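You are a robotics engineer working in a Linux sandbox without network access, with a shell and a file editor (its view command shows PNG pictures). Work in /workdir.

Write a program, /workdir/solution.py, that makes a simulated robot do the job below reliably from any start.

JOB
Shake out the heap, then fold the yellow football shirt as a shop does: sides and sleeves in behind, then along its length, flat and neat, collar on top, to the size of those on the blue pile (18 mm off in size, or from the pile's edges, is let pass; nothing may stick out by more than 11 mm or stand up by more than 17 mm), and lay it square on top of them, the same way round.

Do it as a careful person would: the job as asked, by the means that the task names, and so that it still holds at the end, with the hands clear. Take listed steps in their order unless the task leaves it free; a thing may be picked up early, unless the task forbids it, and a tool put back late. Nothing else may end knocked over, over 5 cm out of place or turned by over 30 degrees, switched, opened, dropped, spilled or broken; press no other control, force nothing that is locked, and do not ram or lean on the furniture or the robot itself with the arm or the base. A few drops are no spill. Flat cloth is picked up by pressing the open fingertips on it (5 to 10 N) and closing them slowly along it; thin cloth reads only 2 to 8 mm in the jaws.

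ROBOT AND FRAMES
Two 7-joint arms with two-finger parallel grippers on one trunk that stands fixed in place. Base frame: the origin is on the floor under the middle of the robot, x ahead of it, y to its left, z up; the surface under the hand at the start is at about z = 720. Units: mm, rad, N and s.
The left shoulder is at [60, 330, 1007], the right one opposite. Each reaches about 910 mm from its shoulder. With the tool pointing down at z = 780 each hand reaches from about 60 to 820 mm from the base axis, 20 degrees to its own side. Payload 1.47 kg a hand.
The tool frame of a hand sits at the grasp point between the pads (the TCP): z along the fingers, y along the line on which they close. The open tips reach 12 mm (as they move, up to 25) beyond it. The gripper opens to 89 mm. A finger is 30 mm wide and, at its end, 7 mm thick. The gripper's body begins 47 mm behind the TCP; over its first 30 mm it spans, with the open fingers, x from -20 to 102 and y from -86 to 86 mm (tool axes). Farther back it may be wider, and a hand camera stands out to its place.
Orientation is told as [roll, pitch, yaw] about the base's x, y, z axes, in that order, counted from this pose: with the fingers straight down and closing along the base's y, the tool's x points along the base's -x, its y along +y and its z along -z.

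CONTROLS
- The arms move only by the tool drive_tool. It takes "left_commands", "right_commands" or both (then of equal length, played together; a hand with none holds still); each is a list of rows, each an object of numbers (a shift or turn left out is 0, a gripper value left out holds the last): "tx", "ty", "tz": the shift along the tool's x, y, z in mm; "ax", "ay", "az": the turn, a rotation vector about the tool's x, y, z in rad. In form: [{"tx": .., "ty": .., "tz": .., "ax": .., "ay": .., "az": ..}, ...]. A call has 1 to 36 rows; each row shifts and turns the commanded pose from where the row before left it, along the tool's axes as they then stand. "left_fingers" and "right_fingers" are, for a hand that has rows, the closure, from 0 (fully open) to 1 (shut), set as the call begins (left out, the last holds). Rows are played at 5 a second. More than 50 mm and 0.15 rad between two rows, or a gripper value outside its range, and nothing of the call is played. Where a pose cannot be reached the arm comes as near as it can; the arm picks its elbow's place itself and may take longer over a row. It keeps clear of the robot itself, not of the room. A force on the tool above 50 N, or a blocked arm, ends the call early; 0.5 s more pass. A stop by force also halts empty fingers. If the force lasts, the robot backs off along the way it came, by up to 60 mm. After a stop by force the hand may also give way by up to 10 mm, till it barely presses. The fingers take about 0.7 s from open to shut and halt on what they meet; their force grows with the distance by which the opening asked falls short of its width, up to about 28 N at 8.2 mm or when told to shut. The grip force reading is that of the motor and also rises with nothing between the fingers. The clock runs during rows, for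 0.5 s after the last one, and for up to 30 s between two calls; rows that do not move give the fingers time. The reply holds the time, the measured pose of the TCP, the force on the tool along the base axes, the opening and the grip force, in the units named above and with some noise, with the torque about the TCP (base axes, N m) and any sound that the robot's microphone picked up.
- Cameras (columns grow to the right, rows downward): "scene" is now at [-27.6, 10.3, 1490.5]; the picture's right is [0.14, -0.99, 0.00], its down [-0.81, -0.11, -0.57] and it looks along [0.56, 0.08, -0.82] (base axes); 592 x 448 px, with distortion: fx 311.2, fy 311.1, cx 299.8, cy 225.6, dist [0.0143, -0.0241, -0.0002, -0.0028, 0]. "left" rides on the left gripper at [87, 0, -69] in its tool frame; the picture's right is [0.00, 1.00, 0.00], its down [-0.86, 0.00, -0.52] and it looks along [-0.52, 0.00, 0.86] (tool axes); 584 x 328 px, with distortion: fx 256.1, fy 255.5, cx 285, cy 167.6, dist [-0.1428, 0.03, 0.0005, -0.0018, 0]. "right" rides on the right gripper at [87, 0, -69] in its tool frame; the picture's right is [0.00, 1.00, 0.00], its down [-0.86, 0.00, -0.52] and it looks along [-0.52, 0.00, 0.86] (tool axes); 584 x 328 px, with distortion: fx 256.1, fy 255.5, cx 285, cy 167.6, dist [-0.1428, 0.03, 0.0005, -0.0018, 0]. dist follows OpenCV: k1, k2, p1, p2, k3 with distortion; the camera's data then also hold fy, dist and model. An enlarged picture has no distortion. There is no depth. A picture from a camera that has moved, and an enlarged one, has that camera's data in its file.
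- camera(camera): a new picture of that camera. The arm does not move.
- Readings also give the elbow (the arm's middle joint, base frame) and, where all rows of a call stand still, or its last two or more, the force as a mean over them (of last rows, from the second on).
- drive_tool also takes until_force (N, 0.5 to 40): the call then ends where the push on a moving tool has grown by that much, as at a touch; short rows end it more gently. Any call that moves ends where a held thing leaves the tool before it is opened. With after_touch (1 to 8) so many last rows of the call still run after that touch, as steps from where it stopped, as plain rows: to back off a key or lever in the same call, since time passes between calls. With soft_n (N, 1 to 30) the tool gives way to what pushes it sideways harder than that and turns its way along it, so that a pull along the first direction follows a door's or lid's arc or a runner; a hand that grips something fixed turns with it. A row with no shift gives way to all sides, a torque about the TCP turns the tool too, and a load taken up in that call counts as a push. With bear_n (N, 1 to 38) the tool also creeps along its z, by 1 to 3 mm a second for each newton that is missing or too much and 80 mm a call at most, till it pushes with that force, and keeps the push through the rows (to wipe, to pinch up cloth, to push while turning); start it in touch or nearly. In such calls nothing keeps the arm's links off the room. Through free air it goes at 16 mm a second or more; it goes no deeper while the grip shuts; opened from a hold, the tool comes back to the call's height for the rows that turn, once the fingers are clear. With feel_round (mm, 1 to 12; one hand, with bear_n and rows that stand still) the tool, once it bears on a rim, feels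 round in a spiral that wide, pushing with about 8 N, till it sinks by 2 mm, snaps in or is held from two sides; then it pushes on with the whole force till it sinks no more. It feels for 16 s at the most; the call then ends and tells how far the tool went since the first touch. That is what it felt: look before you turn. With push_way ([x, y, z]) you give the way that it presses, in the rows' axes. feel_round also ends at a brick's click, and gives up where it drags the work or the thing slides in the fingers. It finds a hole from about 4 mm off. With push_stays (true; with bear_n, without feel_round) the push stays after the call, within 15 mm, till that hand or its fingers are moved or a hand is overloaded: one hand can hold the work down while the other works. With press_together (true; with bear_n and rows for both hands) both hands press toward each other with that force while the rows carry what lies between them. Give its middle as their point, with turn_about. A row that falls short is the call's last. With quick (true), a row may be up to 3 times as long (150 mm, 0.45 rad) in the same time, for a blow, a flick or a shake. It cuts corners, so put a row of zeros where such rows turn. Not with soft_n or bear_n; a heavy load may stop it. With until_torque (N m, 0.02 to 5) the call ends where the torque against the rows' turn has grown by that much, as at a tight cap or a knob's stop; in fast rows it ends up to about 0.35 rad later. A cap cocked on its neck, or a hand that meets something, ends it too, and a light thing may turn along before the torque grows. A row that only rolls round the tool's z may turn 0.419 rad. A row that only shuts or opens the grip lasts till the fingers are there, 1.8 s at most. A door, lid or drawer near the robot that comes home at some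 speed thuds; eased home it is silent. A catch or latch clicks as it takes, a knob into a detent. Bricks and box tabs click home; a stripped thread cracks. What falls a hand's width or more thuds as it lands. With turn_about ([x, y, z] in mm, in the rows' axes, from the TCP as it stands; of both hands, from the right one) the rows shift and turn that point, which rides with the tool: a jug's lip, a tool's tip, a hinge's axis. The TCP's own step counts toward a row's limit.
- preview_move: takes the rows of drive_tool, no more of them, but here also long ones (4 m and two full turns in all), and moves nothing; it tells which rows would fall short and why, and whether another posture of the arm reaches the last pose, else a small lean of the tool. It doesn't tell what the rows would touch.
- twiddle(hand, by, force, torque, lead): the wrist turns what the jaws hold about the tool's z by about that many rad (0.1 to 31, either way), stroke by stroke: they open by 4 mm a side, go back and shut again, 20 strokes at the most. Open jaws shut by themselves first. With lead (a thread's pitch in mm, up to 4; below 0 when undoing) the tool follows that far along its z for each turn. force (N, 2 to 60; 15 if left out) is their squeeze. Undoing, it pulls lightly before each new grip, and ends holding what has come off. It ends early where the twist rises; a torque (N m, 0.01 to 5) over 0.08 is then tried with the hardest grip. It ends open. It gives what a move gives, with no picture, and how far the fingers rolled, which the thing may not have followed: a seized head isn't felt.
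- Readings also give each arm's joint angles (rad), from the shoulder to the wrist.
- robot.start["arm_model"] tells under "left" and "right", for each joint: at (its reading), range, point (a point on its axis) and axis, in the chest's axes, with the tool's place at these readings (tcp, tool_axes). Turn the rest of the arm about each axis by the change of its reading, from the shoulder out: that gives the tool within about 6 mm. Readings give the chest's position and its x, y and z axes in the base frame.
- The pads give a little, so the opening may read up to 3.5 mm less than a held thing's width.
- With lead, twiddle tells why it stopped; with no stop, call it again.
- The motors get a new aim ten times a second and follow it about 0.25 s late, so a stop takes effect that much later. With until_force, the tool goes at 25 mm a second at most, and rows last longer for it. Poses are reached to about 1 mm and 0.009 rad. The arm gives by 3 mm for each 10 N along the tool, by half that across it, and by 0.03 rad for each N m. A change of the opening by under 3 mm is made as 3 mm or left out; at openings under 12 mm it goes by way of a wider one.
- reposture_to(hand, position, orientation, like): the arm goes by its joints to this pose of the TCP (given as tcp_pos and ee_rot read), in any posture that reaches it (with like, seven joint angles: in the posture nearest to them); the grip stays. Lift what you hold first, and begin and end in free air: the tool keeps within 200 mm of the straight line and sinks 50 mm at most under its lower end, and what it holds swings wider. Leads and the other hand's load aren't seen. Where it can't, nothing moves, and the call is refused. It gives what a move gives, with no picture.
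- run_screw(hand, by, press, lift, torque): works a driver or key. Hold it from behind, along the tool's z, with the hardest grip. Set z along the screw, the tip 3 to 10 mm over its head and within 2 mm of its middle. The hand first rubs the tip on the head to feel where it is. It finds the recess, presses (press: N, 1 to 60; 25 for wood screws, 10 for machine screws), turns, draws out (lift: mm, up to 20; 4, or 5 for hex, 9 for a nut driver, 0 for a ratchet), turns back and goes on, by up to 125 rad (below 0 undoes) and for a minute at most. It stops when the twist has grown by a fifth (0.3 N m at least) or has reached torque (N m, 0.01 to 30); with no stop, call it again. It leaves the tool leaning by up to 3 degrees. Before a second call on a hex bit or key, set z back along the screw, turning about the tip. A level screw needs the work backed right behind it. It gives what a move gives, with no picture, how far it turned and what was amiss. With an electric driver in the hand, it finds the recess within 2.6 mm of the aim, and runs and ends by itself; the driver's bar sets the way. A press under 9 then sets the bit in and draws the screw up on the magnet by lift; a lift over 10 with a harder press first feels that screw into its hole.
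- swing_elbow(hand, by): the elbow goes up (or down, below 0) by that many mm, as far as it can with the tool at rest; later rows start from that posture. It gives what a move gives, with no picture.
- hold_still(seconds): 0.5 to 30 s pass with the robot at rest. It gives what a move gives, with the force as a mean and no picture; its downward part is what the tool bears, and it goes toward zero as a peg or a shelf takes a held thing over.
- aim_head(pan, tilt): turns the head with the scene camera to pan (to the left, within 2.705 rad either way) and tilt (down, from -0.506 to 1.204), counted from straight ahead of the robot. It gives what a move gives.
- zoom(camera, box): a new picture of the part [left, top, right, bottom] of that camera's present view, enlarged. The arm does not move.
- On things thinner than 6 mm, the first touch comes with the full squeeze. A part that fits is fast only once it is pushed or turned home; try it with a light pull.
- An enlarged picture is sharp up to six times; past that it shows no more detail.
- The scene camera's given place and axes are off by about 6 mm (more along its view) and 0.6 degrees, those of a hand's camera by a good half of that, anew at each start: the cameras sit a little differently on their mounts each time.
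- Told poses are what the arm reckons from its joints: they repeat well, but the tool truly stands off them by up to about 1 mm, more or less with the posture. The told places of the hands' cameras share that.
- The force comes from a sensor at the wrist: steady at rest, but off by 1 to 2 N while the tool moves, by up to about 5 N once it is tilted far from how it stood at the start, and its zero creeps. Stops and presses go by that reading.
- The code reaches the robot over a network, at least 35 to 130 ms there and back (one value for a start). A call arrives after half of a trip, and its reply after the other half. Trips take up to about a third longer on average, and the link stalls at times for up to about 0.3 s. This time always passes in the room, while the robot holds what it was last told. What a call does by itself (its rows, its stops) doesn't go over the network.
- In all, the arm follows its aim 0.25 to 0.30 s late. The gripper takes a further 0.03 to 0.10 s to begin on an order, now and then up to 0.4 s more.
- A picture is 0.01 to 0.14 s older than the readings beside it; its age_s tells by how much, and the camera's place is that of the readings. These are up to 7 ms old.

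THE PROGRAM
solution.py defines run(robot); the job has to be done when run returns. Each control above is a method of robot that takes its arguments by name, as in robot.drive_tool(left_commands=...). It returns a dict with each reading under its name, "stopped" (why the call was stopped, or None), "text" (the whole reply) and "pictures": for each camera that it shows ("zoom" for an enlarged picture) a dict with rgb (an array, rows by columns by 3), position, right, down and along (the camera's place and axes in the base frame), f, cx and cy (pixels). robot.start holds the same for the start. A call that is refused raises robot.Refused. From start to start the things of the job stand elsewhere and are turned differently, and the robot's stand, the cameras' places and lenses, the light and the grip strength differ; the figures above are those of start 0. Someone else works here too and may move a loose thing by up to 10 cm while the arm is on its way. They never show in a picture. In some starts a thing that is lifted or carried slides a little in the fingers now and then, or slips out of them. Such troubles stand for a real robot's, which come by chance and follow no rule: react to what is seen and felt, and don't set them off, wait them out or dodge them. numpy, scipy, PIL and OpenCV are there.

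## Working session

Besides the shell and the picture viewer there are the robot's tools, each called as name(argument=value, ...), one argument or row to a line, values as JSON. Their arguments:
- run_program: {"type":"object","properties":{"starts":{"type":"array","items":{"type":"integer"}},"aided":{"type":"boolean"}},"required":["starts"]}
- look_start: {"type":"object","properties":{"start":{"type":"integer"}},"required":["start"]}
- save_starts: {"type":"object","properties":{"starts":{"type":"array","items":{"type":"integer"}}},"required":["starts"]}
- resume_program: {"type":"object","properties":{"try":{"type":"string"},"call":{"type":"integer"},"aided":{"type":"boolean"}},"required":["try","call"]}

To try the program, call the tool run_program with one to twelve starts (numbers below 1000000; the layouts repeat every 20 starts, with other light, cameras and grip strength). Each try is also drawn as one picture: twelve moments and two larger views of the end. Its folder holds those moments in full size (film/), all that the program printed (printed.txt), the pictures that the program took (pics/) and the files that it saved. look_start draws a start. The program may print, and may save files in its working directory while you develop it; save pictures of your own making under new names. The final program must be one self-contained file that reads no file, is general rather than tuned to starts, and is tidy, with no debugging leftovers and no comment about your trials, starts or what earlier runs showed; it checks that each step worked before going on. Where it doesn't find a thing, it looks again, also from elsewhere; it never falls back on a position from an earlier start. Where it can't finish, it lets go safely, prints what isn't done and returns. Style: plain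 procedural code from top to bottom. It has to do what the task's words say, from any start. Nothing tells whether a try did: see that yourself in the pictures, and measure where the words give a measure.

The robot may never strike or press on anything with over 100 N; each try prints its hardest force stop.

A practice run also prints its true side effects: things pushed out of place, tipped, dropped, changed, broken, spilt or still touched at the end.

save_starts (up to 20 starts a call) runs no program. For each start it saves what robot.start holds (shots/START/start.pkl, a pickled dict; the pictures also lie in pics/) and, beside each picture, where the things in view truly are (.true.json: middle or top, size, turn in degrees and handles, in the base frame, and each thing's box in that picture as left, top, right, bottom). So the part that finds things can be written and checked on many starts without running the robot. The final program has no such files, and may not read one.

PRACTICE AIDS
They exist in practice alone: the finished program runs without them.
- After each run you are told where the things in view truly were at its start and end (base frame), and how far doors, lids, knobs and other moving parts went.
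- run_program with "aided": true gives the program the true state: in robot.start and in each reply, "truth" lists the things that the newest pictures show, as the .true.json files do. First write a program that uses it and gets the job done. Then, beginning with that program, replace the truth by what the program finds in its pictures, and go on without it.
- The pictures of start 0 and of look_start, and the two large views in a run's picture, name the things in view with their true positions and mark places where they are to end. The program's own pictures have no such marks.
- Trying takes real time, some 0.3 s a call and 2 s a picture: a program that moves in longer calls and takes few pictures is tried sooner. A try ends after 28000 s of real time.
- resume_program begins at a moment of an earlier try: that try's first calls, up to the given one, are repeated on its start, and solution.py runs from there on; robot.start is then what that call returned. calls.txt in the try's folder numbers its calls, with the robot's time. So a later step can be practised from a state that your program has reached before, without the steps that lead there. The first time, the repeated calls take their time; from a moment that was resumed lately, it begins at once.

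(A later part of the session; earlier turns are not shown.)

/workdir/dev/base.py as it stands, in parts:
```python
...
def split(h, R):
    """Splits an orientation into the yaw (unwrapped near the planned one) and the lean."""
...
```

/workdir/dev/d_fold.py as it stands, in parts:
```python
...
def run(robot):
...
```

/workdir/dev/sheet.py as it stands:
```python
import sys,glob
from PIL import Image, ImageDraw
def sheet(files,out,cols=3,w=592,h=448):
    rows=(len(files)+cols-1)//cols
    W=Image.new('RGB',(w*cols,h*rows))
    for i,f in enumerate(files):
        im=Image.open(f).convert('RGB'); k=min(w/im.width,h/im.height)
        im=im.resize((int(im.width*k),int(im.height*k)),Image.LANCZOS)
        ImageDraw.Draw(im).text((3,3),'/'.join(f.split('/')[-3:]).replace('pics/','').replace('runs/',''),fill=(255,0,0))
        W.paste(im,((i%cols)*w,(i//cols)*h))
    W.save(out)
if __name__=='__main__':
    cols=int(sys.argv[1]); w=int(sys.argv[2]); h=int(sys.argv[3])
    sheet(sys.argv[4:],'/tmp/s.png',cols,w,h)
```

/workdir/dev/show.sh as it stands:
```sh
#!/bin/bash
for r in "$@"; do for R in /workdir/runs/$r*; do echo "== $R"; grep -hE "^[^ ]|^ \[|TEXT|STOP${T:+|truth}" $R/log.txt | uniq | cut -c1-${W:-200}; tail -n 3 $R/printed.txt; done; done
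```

run_program(
  starts=[0,1,3,4,9,13,14,17],
  aided=true,
)

```text
start 0: the program crashed; ended at 304 s after 159 calls; force stops 0; side effects: none; picture: runs/026_start0/film.png
truly, at the start (base frame, mm): yellow football shirt middle [451.0, 50.0, 755.0], its own corners (two of the hem, then the upper outer ends) [[532.0, 45.0, 722.0], [456.0, 27.0, 721.0], [434.0, 148.0, 721.0], [512.0, -23.0, 723.0]], the middle of its top edge [360.0, 103.0, 721.0], 17% lying open; folded blue shirt middle [477.0, -218.0, 751.0], turned -115.0 degrees; folded blue shirt middle [471.0, -220.0, 730.0], turned -118.0 degrees
truly, at the end (base frame, mm): yellow football shirt middle [445.0, 311.0, 736.0], its own corners (two of the hem, then the upper outer ends) [[387.0, 209.0, 744.0], [400.0, 155.0, 721.0], [463.0, 104.0, 728.0], [439.0, 572.0, 724.0]], the middle of its top edge [483.0, 333.0, 740.0], 34% lying open; folded blue shirt middle [477.0, -218.0, 751.0], turned -115.0 degrees; folded blue shirt middle [471.0, -220.0, 730.0], turned -118.0 degrees
Traceback (most recent call last):
  File "solution.py", line 588, in run
    mask = shake_out()
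  File "solution.py", line 476, in shake_out
    mask = look()[0]
           ~~~~^^
  File "solution.py", line 253, in look
    stay(["left"])
    ~~~~^^^^^^^^^^
  File "solution.py", line 136, in stay
    return play({h: [aim(h)] * rows for h in hands}, fingers, **options)
  File "solution.py", line 103, in play
    reply = call("drive_tool", **args, **options)
  File "solution.py", line 42, in call
    dbg_call(name, args, reply)  #DBG
    ~~~~~~~~^^^^^^^^^^^^^^^^^^^
  File "solution.py", line 629, in dbg_call
    if r['time'] - S.setdefault('t0', r['time']) > S.get('limit', 1e9): raise RuntimeError('time')
                                                                        ^^^^^^^^^^^^^^^^^^^^^^^^^^
RuntimeError: time

start 1: the program crashed; ended at 303 s after 153 calls; force stops 0; side effects: kit shirt is still touched; picture: runs/026_start1/film.png
truly, at the start (base frame, mm): yellow football shirt middle [451.0, 50.0, 755.0], its own corners (two of the hem, then the upper outer ends) [[532.0, 45.0, 722.0], [456.0, 27.0, 721.0], [434.0, 148.0, 721.0], [512.0, -23.0, 723.0]], the middle of its top edge [360.0, 103.0, 721.0], 17% lying open; folded blue shirt middle [509.0, -215.0, 751.0], turned -93.0 degrees; folded blue shirt middle [506.0, -226.0, 730.0], turned -95.0 degrees
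truly, at the end (base frame, mm): yellow football shirt middle [462.0, 91.0, 1085.0], its own corners (two of the hem, then the upper outer ends) [[481.0, 62.0, 1336.0], [482.0, 52.0, 1173.0], [483.0, 38.0, 915.0], [473.0, 132.0, 997.0]], the middle of its top edge [496.0, 114.0, 940.0], 11% lying open; folded blue shirt middle [509.0, -215.0, 751.0], turned -93.0 degrees; folded blue shirt middle [506.0, -226.0, 730.0], turned -95.0 degrees
Traceback (most recent call last):
  File "solution.py", line 588, in run
    mask = shake_out()
  File "solution.py", line 480, in shake_out
    origin = draw_out(mask, GRID[mask].mean(0) if origin is None else origin)
  File "solution.py", line 367, in draw_out
    if lifted and shake(["left"]):
                  ~~~~~^^^^^^^^^^
  File "solution.py", line 357, in shake
    return move(down, down, up, up, down, down, up, step=100) and holds(hands)
           ~~~~^^^^^^^^^^^^^^^^^^^^^^^^^^^^^^^^^^^^^^^^^^^^^^
  File "solution.py", line 132, in move
    return play(paths, fingers, **({"quick": True} if quick else {}), **options)
  File "solution.py", line 103, in play
    reply = call("drive_tool", **args, **options)
  File "solution.py", line 42, in call
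    dbg_call(name, args, reply)  #DBG
    ~~~~~~~~^^^^^^^^^^^^^^^^^^^
  File "solution.py", line 629, in dbg_call
    if r['time'] - S.setdefault('t0', r['time']) > S.get('limit', 1e9): raise RuntimeError('time')
                                                                        ^^^^^^^^^^^^^^^^^^^^^^^^^^
RuntimeError: time

start 3: the program crashed; ended at 304 s after 153 calls; force stops 0; side effects: kit shirt is still touched; picture: runs/026_start3/film.png
truly, at the start (base frame, mm): yellow football shirt middle [469.0, 70.0, 755.0], its own corners (two of the hem, then the upper outer ends) [[388.0, 74.0, 722.0], [464.0, 93.0, 721.0], [486.0, -28.0, 721.0], [408.0, 143.0, 723.0]], the middle of its top edge [560.0, 17.0, 721.0], 17% lying open; folded blue shirt middle [458.0, -282.0, 751.0], turned -118.0 degrees; folded blue shirt middle [453.0, -283.0, 730.0], turned -121.0 degrees
truly, at the end (base frame, mm): yellow football shirt middle [450.0, 298.0, 734.0], its own corners (two of the hem, then the upper outer ends) [[390.0, 68.0, 722.0], [478.0, 219.0, 745.0], [454.0, 579.0, 733.0], [523.0, 104.0, 731.0]], the middle of its top edge [381.0, 314.0, 736.0], 35% lying open; folded blue shirt middle [458.0, -282.0, 751.0], turned -118.0 degrees; folded blue shirt middle [453.0, -283.0, 730.0], turned -121.0 degrees; leaflet middle [869.0, 410.0, 853.0], turned -90.0 degrees
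Traceback (most recent call last):
  File "solution.py", line 588, in run
    mask = shake_out()
  File "solution.py", line 480, in shake_out
    origin = draw_out(mask, GRID[mask].mean(0) if origin is None else origin)
  File "solution.py", line 365, in draw_out
    if pinch({"left": corner_grip("left", GRID[mask], corner)}, 0.6):
       ~~~~~^^^^^^^^^^^^^^^^^^^^^^^^^^^^^^^^^^^^^^^^^^^^^^^^^^^^^^^^
  File "solution.py", line 164, in pinch
    move(above(6))
    ~~~~^^^^^^^^^^
  File "solution.py", line 132, in move
    return play(paths, fingers, **({"quick": True} if quick else {}), **options)
  File "solution.py", line 103, in play
    reply = call("drive_tool", **args, **options)
  File "solution.py", line 42, in call
    dbg_call(name, args, reply)  #DBG
    ~~~~~~~~^^^^^^^^^^^^^^^^^^^
  File "solution.py", line 629, in dbg_call
    if r['time'] - S.setdefault('t0', r['time']) > S.get('limit', 1e9): raise RuntimeError('time')
                                                                        ^^^^^^^^^^^^^^^^^^^^^^^^^^
RuntimeError: time

start 4: the program crashed; ended at 304 s after 167 calls; force stops 0; side effects: kit shirt is still touched; picture: runs/026_start4/film.png
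truly, at the start (base frame, mm): yellow football shirt middle [469.0, 70.0, 755.0], its own corners (two of the hem, then the upper outer ends) [[388.0, 74.0, 722.0], [464.0, 93.0, 721.0], [486.0, -28.0, 721.0], [408.0, 143.0, 723.0]], the middle of its top edge [560.0, 17.0, 721.0], 17% lying open; folded blue shirt middle [462.0, -209.0, 751.0], turned -65.0 degrees; folded blue shirt middle [464.0, -216.0, 730.0], turned -68.0 degrees
truly, at the end (base frame, mm): yellow football shirt middle [481.0, 234.0, 1087.0], its own corners (two of the hem, then the upper outer ends) [[478.0, 391.0, 901.0], [475.0, 523.0, 1189.0], [467.0, 258.0, 985.0], [512.0, 34.0, 957.0]], the middle of its top edge [465.0, 24.0, 1143.0], 17% lying open
Traceback (most recent call last):
  File "solution.py", line 588, in run
    mask = shake_out()
  File "solution.py", line 482, in shake_out
    spans = lay_diagonal(mask, origin)
  File "solution.py", line 393, in lay_diagonal
    width = stretch(middle, 1180, span, yaws, 580)
  File "solution.py", line 378, in stretch
    if not (move(pair(middle, z, width, 0, yaws)) and holds(HANDS)):
            ~~~~^^^^^^^^^^^^^^^^^^^^^^^^^^^^^^^^^
  File "solution.py", line 132, in move
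    return play(paths, fingers, **({"quick": True} if quick else {}), **options)
  File "solution.py", line 103, in play
    reply = call("drive_tool", **args, **options)
  File "solution.py", line 42, in call
    dbg_call(name, args, reply)  #DBG
    ~~~~~~~~^^^^^^^^^^^^^^^^^^^
  File "solution.py", line 629, in dbg_call
    if r['time'] - S.setdefault('t0', r['time']) > S.get('limit', 1e9): raise RuntimeError('time')
                                                                        ^^^^^^^^^^^^^^^^^^^^^^^^^^
RuntimeError: time

start 9: the program crashed; ended at 304 s after 176 calls; force stops 0; side effects: kit shirt is still touched; picture: runs/026_start9/film.png
truly, at the start (base frame, mm): yellow football shirt middle [469.0, 70.0, 755.0], its own corners (two of the hem, then the upper outer ends) [[388.0, 74.0, 722.0], [464.0, 93.0, 721.0], [486.0, -28.0, 721.0], [408.0, 143.0, 723.0]], the middle of its top edge [560.0, 17.0, 721.0], 17% lying open; folded blue shirt middle [602.0, -393.0, 751.0], turned -86.0 degrees
truly, at the end (base frame, mm): yellow football shirt middle [496.0, 232.0, 730.0], its own corners (two of the hem, then the upper outer ends) [[621.0, 16.0, 723.0], [358.0, 17.0, 723.0], [285.0, 412.0, 729.0], [737.0, 270.0, 721.0]], the middle of its top edge [521.0, 326.0, 742.0], 68% lying open
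Traceback (most recent call last):
  File "solution.py", line 588, in run
    mask = shake_out()
  File "solution.py", line 487, in shake_out
    lay_side(GRID[mask], *corners)
    ~~~~~~~~^^^^^^^^^^^^^^^^^^^^^^
  File "solution.py", line 439, in lay_side
    move(*(pair([495 + way * x, middle[1]], z, width - 12, -0.2 * way, CAMERAS_INWARD) for x, z in path))
    ~~~~^^^^^^^^^^^^^^^^^^^^^^^^^^^^^^^^^^^^^^^^^^^^^^^^^^^^^^^^^^^^^^^^^^^^^^^^^^^^^^^^^^^^^^^^^^^^^^^^^
  File "solution.py", line 132, in move
    return play(paths, fingers, **({"quick": True} if quick else {}), **options)
  File "solution.py", line 103, in play
    reply = call("drive_tool", **args, **options)
  File "solution.py", line 42, in call
    dbg_call(name, args, reply)  #DBG
    ~~~~~~~~^^^^^^^^^^^^^^^^^^^
  File "solution.py", line 629, in dbg_call
    if r['time'] - S.setdefault('t0', r['time']) > S.get('limit', 1e9): raise RuntimeError('time')
                                                                        ^^^^^^^^^^^^^^^^^^^^^^^^^^
RuntimeError: time

start 13: the program crashed; ended at 304 s after 181 calls; force stops 1, the hardest at 50 N; side effects: none; picture: runs/026_start13/film.png
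truly, at the start (base frame, mm): yellow football shirt middle [469.0, 70.0, 755.0], its own corners (two of the hem, then the upper outer ends) [[388.0, 74.0, 722.0], [464.0, 93.0, 721.0], [486.0, -28.0, 721.0], [408.0, 143.0, 723.0]], the middle of its top edge [560.0, 17.0, 721.0], 17% lying open; leaflet middle [869.0, 410.0, 853.0], turned -90.0 degrees; folded blue shirt middle [560.0, -340.0, 751.0], turned -105.0 degrees
truly, at the end (base frame, mm): yellow football shirt middle [479.0, 300.0, 733.0], its own corners (two of the hem, then the upper outer ends) [[556.0, 411.0, 742.0], [386.0, 390.0, 742.0], [451.0, 280.0, 743.0], [437.0, 318.0, 742.0]], the middle of its top edge [476.0, 420.0, 722.0], 28% lying open; folded blue shirt middle [560.0, -340.0, 751.0], turned -105.0 degrees; folded blue shirt middle [556.0, -350.0, 730.0], turned -108.0 degrees; leaflet middle [869.0, 410.0, 853.0], turned -90.0 degrees
Traceback (most recent call last):
  File "solution.py", line 603, in run
    dbg_end(pile)  #DBG
    ~~~~~~~^^^^^^
  File "solution.py", line 679, in dbg_end
    move({'right': ([c[0] - 75, max(c[1] + dy, -420), 1090], -np.pi, [0, -0.3, 0])}, step=120); stay(['right'])
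                                                                                                ~~~~^^^^^^^^^^^
  File "solution.py", line 136, in stay
    return play({h: [aim(h)] * rows for h in hands}, fingers, **options)
  File "solution.py", line 103, in play
    reply = call("drive_tool", **args, **options)
  File "solution.py", line 42, in call
    dbg_call(name, args, reply)  #DBG
    ~~~~~~~~^^^^^^^^^^^^^^^^^^^
  File "solution.py", line 629, in dbg_call
    if r['time'] - S.setdefault('t0', r['time']) > S.get('limit', 1e9): raise RuntimeError('time')
                                                                        ^^^^^^^^^^^^^^^^^^^^^^^^^^
RuntimeError: time

start 14: the program ran to its end; ended at 243 s after 141 calls; force stops 0; side effects: none; picture: runs/026_start14/film.png
truly, at the start (base frame, mm): yellow football shirt middle [451.0, 50.0, 755.0], its own corners (two of the hem, then the upper outer ends) [[532.0, 45.0, 722.0], [456.0, 27.0, 721.0], [434.0, 148.0, 721.0], [512.0, -23.0, 723.0]], the middle of its top edge [360.0, 103.0, 721.0], 17% lying open; folded blue shirt middle [484.0, -279.0, 751.0], turned -64.0 degrees; folded blue shirt middle [487.0, -286.0, 730.0], turned -66.0 degrees
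truly, at the end (base frame, mm): yellow football shirt middle [484.0, -292.0, 772.0], its own corners (two of the hem, then the upper outer ends) [[498.0, -147.0, 754.0], [581.0, -348.0, 767.0], [506.0, -341.0, 769.0], [522.0, -217.0, 775.0]], the middle of its top edge [620.0, -257.0, 745.0], 35% lying open

start 17: the program crashed; ended at 305 s after 171 calls; force stops 0; side effects: kit shirt is still touched; picture: runs/026_start17/film.png
truly, at the start (base frame, mm): yellow football shirt middle [451.0, 50.0, 755.0], its own corners (two of the hem, then the upper outer ends) [[532.0, 45.0, 722.0], [456.0, 27.0, 721.0], [434.0, 148.0, 721.0], [512.0, -23.0, 723.0]], the middle of its top edge [360.0, 103.0, 721.0], 17% lying open; folded blue shirt middle [436.0, -213.0, 751.0], turned -65.0 degrees; folded blue shirt middle [438.0, -221.0, 730.0], turned -67.0 degrees
truly, at the end (base frame, mm): yellow football shirt middle [470.0, 98.0, 1136.0], its own corners (two of the hem, then the upper outer ends) [[539.0, 46.0, 916.0], [507.0, 148.0, 878.0], [458.0, 45.0, 1079.0], [450.0, 159.0, 1193.0]], the middle of its top edge [423.0, 83.0, 1362.0], 9% lying open; folded blue shirt middle [436.0, -213.0, 751.0], turned -65.0 degrees; folded blue shirt middle [438.0, -221.0, 730.0], turned -67.0 degrees
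Traceback (most recent call last):
  File "solution.py", line 588, in run
    mask = shake_out()
  File "solution.py", line 480, in shake_out
    origin = draw_out(mask, GRID[mask].mean(0) if origin is None else origin)
  File "solution.py", line 367, in draw_out
    if lifted and shake(["left"]):
                  ~~~~~^^^^^^^^^^
  File "solution.py", line 357, in shake
    return move(down, down, up, up, down, down, up, step=100) and holds(hands)
           ~~~~^^^^^^^^^^^^^^^^^^^^^^^^^^^^^^^^^^^^^^^^^^^^^^
  File "solution.py", line 132, in move
    return play(paths, fingers, **({"quick": True} if quick else {}), **options)
  File "solution.py", line 103, in play
    reply = call("drive_tool", **args, **options)
  File "solution.py", line 42, in call
    dbg_call(name, args, reply)  #DBG
    ~~~~~~~~^^^^^^^^^^^^^^^^^^^
  File "solution.py", line 629, in dbg_call
    if r['time'] - S.setdefault('t0', r['time']) > S.get('limit', 1e9): raise RuntimeError('time')
                                                                        ^^^^^^^^^^^^^^^^^^^^^^^^^^
RuntimeError: time
```

```bash
cd /workdir/dev; W=170 ./show.sh 026 | grep -v "^look\|\^\^\|raise\|Runtime"; grep -h "#" ../runs/026_start0/log.txt | tail -1 | cut -c1-80
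```

```text
== /workdir/runs/026_start0
diagonal 523.157
diagonal 556
corners 309.015 0.705 ((306.189), (418.378)) 560.659
side 398
number 0.0
flat (([519.06,   7.17]), ([-0.04,  1.  ])) [283.18 283.33 283.33 293.24 297.32 303.31 309.31 315.3  319.15] ((60.046), (419.946)) 136940.0
diagonal 549.027
corners 275.854 0.320 ((239.001), (372.822)) 551.164
== /workdir/runs/026_start1
== /workdir/runs/026_start13
diagonal 580
corners 273.762 0.692 ((273.086), (403.263)) 564.551
side 434
number 0.0
flat (([536.42,  21.42]), ([-0.1,  1. ])) [306.67 310.84 314.63 314.63 314.82 314.63 316.81 318.61 320.79] ((-25.363), (436.449)) 150124.0
flat (([499.  , -36.51]), ([-0.01,  1.  ])) [331.08 329.08 327.08 325.08 323.08 325.08 329.05 329.08 327.08] ((-13.645), (463.919)) 161912.0
lies -250.482 254.091 ((-13.645), (463.919)) 161912.0
fold 1 tip ((252.591), (356.963)) edge 167.819 line 103 94.354
far [128.59 129.38 124.74 127.78] ((22.106), (467.994))
fold -1 tip ((-216.882), (333.740)) edge -132.858 line -77.012 -88.740
strip [[-106.21 -109.47 -110.72 -109.97 -111.22 -112.47 -107.72 -106.98 -110.23 -113.48 -102.73]
 [ 104.9   107.65  112.39  113.1   109.89  108.64  105.39  104.14  104.88  107.63  104.38]] ((-0.502), (472.114))
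packet ((([479., 300.]), ([0., 1.])), (227.0), (245.000))
pile (([ 557.61, -333.58]), ([ 0.96, -0.27]))
pile (([ 556.8 , -342.03]), ([ 0.97, -0.26]))
  #170 t=296.1 r=1541 drive_tool {'left_commands': 3, 'quick': True} STOP stopped in row 2 (right hand): the force on the tool passed its limit at 50 N (the readings are 
        TEXT 170 ['left hand out of reach, approached as far as the arm can: row 2 (row 2: the arm would meet the other arm; short by 28.0 mm and 0.0 rad)', 'stops so far
        TEXT 171 ['stops so far: 1, the hardest at 50 N']
        TEXT 172 ['stops so far: 1, the hardest at 50 N']
        TEXT 176 ['stops so far: 1, the hardest at 50 N']
        TEXT 177 ['stops so far: 1, the hardest at 50 N']
        TEXT 180 ['stops so far: 1, the hardest at 50 N']
        TEXT 181 ['stops so far: 1, the hardest at 50 N']
== /workdir/runs/026_start14
diagonal 557.507
corners 334.184 0.686 ((334.591), (395.227)) 553.349
side 426
number 0.0
flat (([527.26,  34.32]), ([-0.01,  1.  ])) [311.08 317.08 321.08 327.08 333.08 333.08 331.08 329.08 349.02] ((57.457), (412.941)) 139336.0
flat (([496.48, -39.67]), ([0.01, 1.  ])) [331.08 335.08 339.02 337.08 335.08 333.08 329.08 327.08 323.02] ((-9.050), (470.430)) 155072.0
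lies -230.959 220.096 ((-9.050), (470.430)) 155072.0
fold 1 tip ((219.384), (384.680)) edge 158.397 line 103 98.949
far [135.51 136.71 123.22 122.15] ((12.489), (471.561))
fold -1 tip ((-208.422), (308.989)) edge -139.427 line -69.891 -92.319
strip [[ -98.06 -100.94 -103.83 -104.72 -103.6  -106.49 -103.38 -110.26 -117.19 -118.08 -112.93]
 [ 100.98  102.18  103.3   104.41  103.52  100.64   99.75   94.86   93.98   95.09   94.2 ]] ((-16.270), (476.302))
packet ((([497., 300.]), ([0., 1.])), (215.0), (237.000))
pile (([ 488.43, -266.35]), ([0.91, 0.41]))
pile (([ 487.4, -283.8]), ([0.89, 0.45]))
== /workdir/runs/026_start17
diagonal 560.564
corners 256.395 0.722 ((254.942), (462.843)) 569.348
side 406
number 0.0
flat (([503.14,   1.47]), ([0.03, 1.  ])) [287.22 289.17 291.22 295.11 299.22 303.21 303.21 305.21 307.21] ((26.224), (409.772)) 137656.0
diagonal 545.053
corners 337.164 0.315 ((319.300), (455.576)) 538.626
diagonal 549.711
corners 274.987 0.345 ((274.704), (191.342)) 545.019
diagonal 524.395
== /workdir/runs/026_start3
diagonal 521.331
== /workdir/runs/026_start4
diagonal 584
corners 296.147 0.334 ((270.154), (294.221)) 571.113
diagonal 533.879
corners 367.319 0.652 ((358.794), (418.679)) 527.727
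side 426
number 0.0
flat (([594.76,  52.11]), ([-0.37,  0.93])) [155.5  196.72 216.41 267.66 308.15 338.6  367.19 394.31 439.99] ((33.451), (415.214)) 124732.0
== /workdir/runs/026_start9
diagonal 548.141
corners 315.468 0.263 ((274.084), (348.988)) 536.810
diagonal 580
corners 312.389 0.683 ((310.405), (414.852)) 556.908
side 410
number 0.0
flat (([517.66,  33.18]), ([-0.13,  0.99])) [320.04 320.31 320.31 326.26 328.24 330.22 326.26 322.29 346.08] ((11.757), (396.456)) 134584.0
flat (([499.16, -36.57]), ([0.06, 1.  ])) [325.87 329.99 331.98 331.98 327.99 325.87 321.88 315.76 307.65] ((-20.016), (441.155)) 151104.0
lies -273.104 220.370 ((-20.016), (441.155)) 151104.0
diagonal 576
corners 329.909 0.669 ((329.577), (385.609)) 554.682
side 418
number 1816.0
  #159 t=304.0 r=1791 drive_tool {'left_commands': 1} 
```

```bash
cd /workdir/dev; cat > rows.py <<'EOF'
import sys,glob
from PIL import Image, ImageDraw
# rows.py W COLS run...: every look of each run, one run after the other
w=int(sys.argv[1]); cols=int(sys.argv[2]); h=w*670//900
rows=[]
for r in sys.argv[3:]:
    for d in sorted(glob.glob('/workdir/runs/'+r)):
        f=sorted(glob.glob(d+'/m[0-9]*.png'))
        rows+=[f[i:i+cols] for i in range(0,len(f),cols)]
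W=Image.new('RGB',(w*cols,h*len(rows)))
for j,row in enumerate(rows):
    for i,f in enumerate(row):
        im=Image.open(f).convert('RGB').resize((w,h),Image.LANCZOS)
        ImageDraw.Draw(im).text((20,h-24),f.split('/')[-2][4:]+' '+f.split('/')[-1][1:3],fill=(255,0,0)); W.paste(im,(i*w,j*h))
W.save('/tmp/s.png')
EOF
python3 rows.py 250 8 026_start0 026_start1 026_start3 026_start4
```

```text
(no output)
```

View /tmp/s.png

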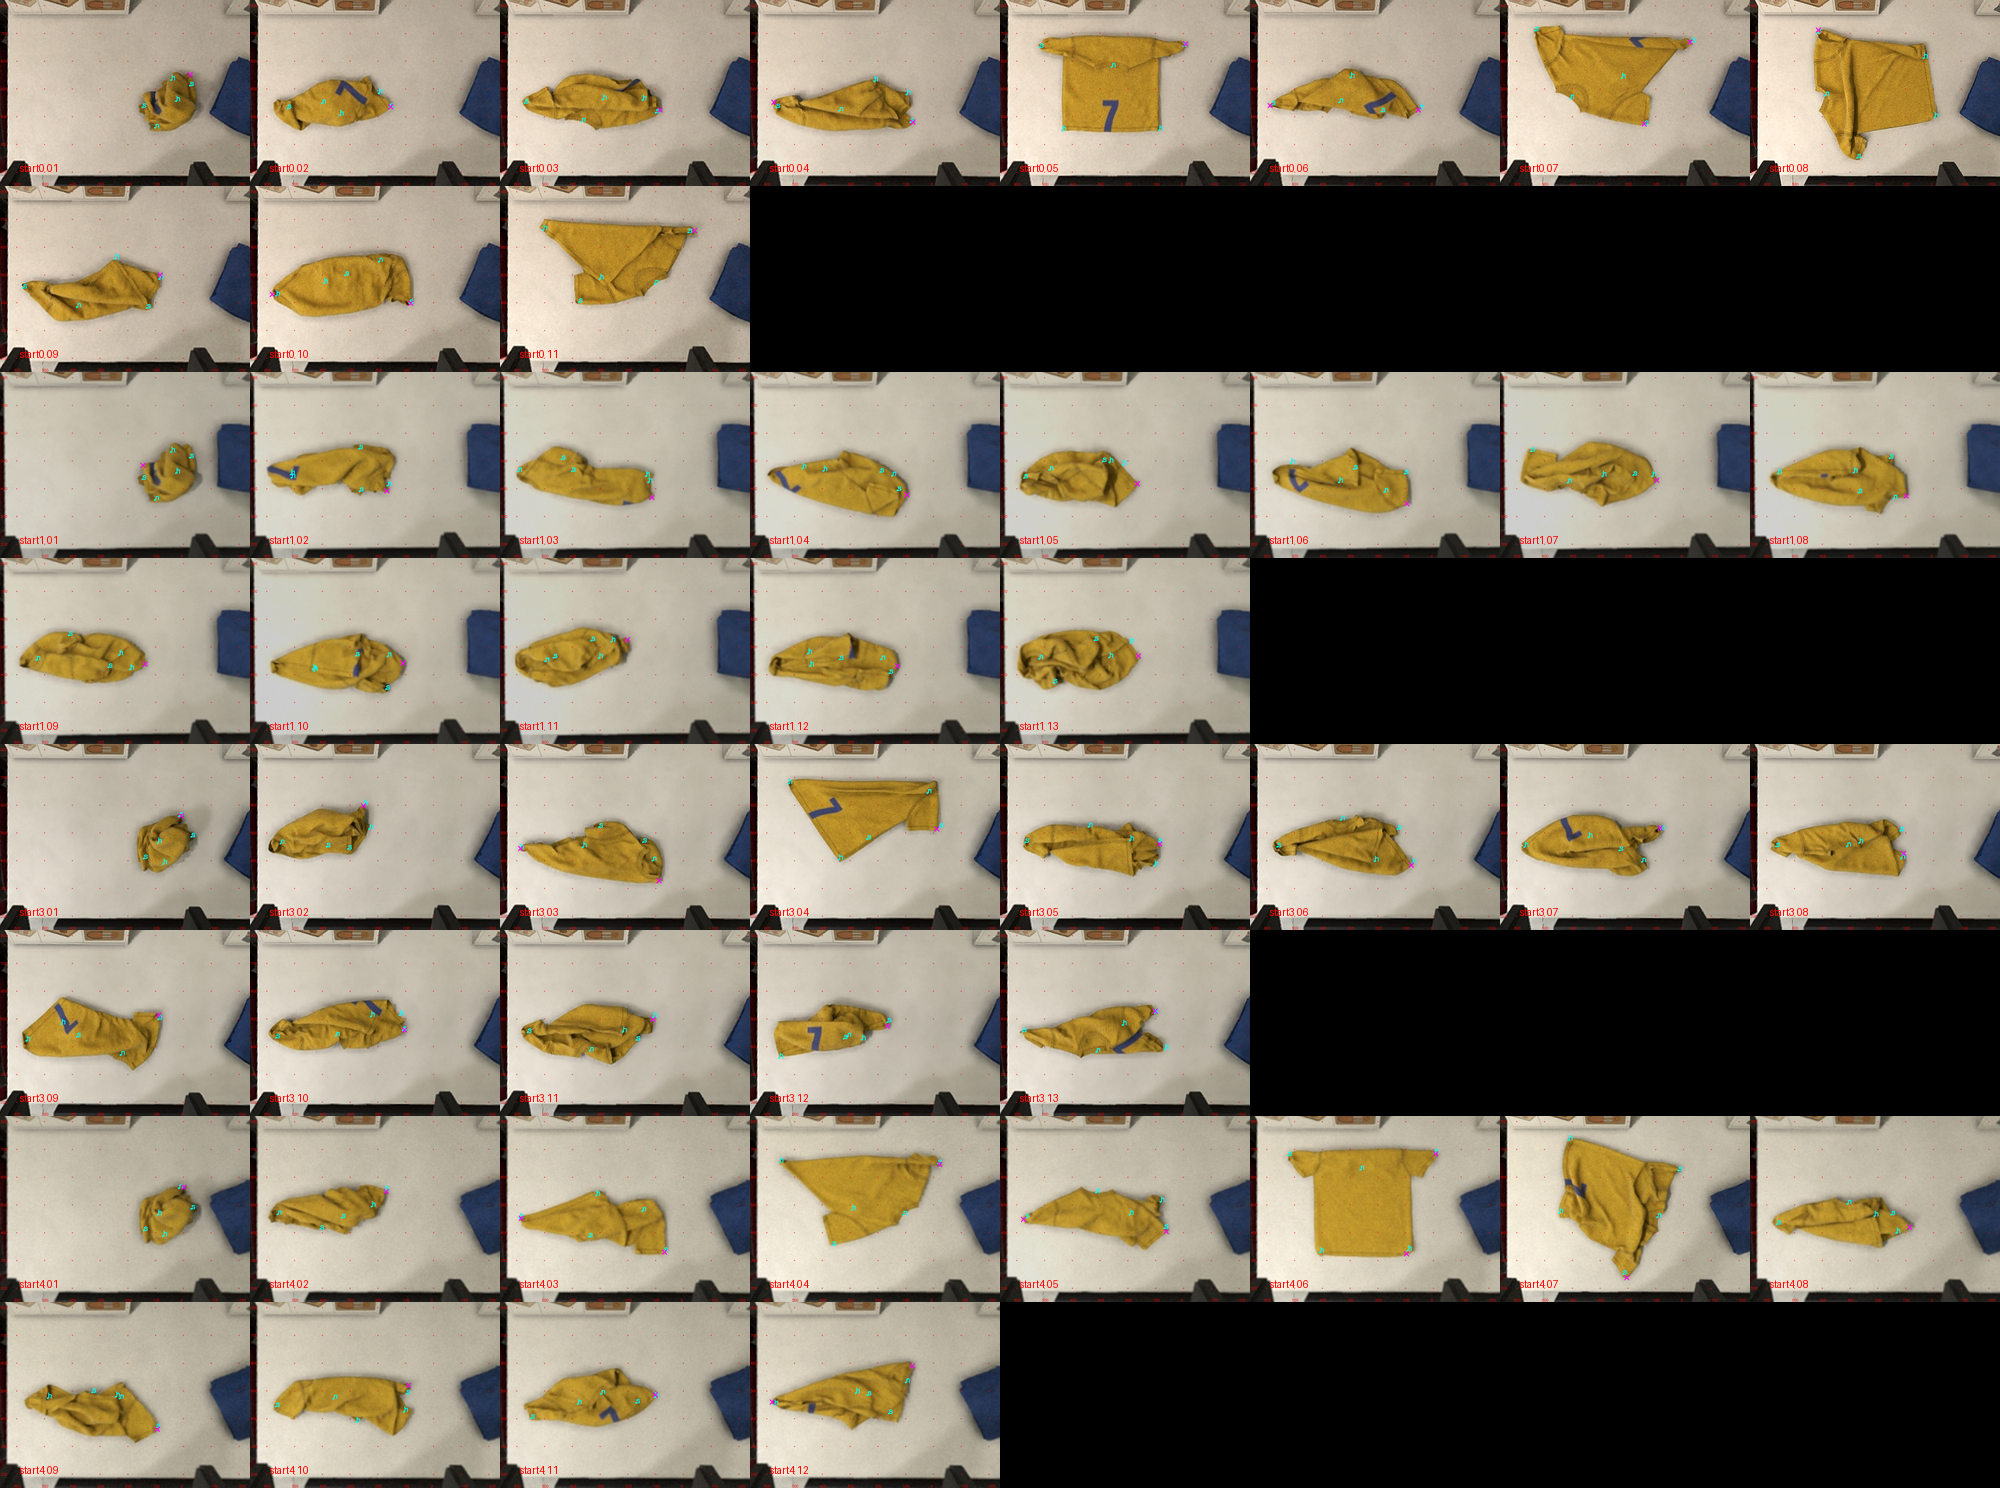

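```bash
cd /workdir/dev; python3 rows.py 280 7 026_start9 026_start13 026_start14 026_start17; cp /tmp/s.png /tmp/s1.png; R=../runs; python3 sheet.py 3 560 420 $R/026_start1{3,4}/c_{hang,top,end}.png 2>/dev/null || python3 sheet.py 3 560 420 $R/026_start13/c_{hang,top}.png $R/026_start13/film/$(ls $R/026_start13/film | tail -1) $R/026_start14/c_{hang,top,end}.png; grep -A3 "#16[3-9]\|#170" $R/026_start13/log.txt | cut -c1-210
```

```text
  #163 t=287.0 r=1491 drive_tool {'left_commands': 3, 'right_commands': 3, 'bear_n': 6} 
        l [573.1, 184.7, 750.4] [-0.003, 0.002, 3.142] F [-1.1, -0.2, 5.6] o 31.6 q [-0.031, 0.567, 0.319, 1.976, -0.295, 0.641, 0.478] e [260.1, 320.3, 1227.1]
        r [385.8, 187.0, 752.0] [-0.002, 0.007, 3.136] F [-0.5, 0.6, 6.1] o 31.2 q [0.463, 0.904, 0.705, 1.574, -0.7, 0.923, 1.419] e [273.0, -186.2, 1156.9]
  #164 t=288.4 r=1501 drive_tool {'left_fingers': 1.0, 'right_fingers': 1.0, 'left_commands': 2, 'right_commands': 2, 'bear_n': 6} 
        l [572.1, 185.6, 744.2] [-0.005, 0.002, 3.142] F [-1.3, 0.0, 2.1] o 0.0 q [-0.028, 0.579, 0.314, 1.979, -0.3, 0.627, 0.482] e [262.1, 320.1, 1225.2]
        r [386.5, 187.3, 752.6] [-0.005, 0.005, 3.135] F [0.3, 1.8, 6.3] o 5.6 q [0.457, 0.904, 0.707, 1.576, -0.698, 0.92, 1.415] e [274.1, -187.0, 1157.0]
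  #165 t=289.9 r=1512 aim_head {'pan': -0.3, 'tilt': 0.9} 
  #166 camera {'camera': 'scene'}
        truth [[557.0, 400.0, 743.0], [387.0, 381.0, 742.0], [451.0, 270.0, 741.0], [437.0, 308.0, 742.0]] neck [477.0, 411.0, 722.0] open 0.28 top 769.0
  #167 zoom {'camera': 'scene', 'box': [261, 92, 416, 209]}
        truth [[557.0, 400.0, 743.0], [387.0, 381.0, 742.0], [451.0, 270.0, 741.0], [437.0, 308.0, 742.0]] neck [477.0, 411.0, 722.0] open 0.28 top 769.0
  #168 t=292.3 r=1533 drive_tool {'left_fingers': 0.6, 'right_fingers': 0.6, 'left_commands': 1, 'right_commands': 1} 
        l [572.5, 186.2, 744.4] [-0.006, 0.0, -3.142] F [-0.2, 1.3, 2.9] o 36.0 q [-0.03, 0.579, 0.314, 1.977, -0.3, 0.628, 0.482] e [263.1, 320.1, 1225.0]
        r [387.3, 187.5, 753.7] [-0.007, 0.005, 3.135] F [-0.3, 0.0, 0.9] o 35.2 q [0.459, 0.902, 0.707, 1.574, -0.696, 0.922, 1.414] e [273.0, -187.0, 1157.0]
  #169 t=294.1 r=1540 drive_tool {'left_commands': 2, 'right_commands': 2} 
        l [572.6, 186.0, 833.5] [-0.003, 0.0, 3.142] F [-0.6, -0.3, -0.2] o 36.0 q [-0.072, 0.398, 0.374, 1.958, -0.201, 0.822, 0.414] e [220.1, 322.0, 1258.1]
        r [385.2, 186.2, 838.0] [0.005, 0.003, 3.136] F [-0.1, 0.5, -0.4] o 35.2 q [0.431, 0.763, 0.771, 1.55, -0.586, 1.075, 1.358] e [253.2, -201.0, 1193.1]
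  #170 t=296.1 r=1541 drive_tool {'left_commands': 3, 'quick': True} STOP stopped in row 2 (right hand): the force on the tool passed its limit at 50 N (the readings are from after the stop); the commanded pose
        l [499.5, 218.5, 918.5] [-0.007, 0.016, -3.131] F [-0.4, 0.6, -0.4] o 36.0 q [-0.967, -0.021, 1.216, 2.199, 0.012, 0.937, 0.251] e [107.1, 312.0, 1299.9]
        TEXT 170 ['left hand out of reach, approached as far as the arm can: row 2 (row 2: the arm would meet the other arm; short by 28.0 mm and 0.0 rad)', 'stops so far: 1, the hardest at 50 N']
  #171 t=298.7 r=1543 drive_tool {'right_fingers': 0.0, 'right_commands': 6, 'quick': True} 
```

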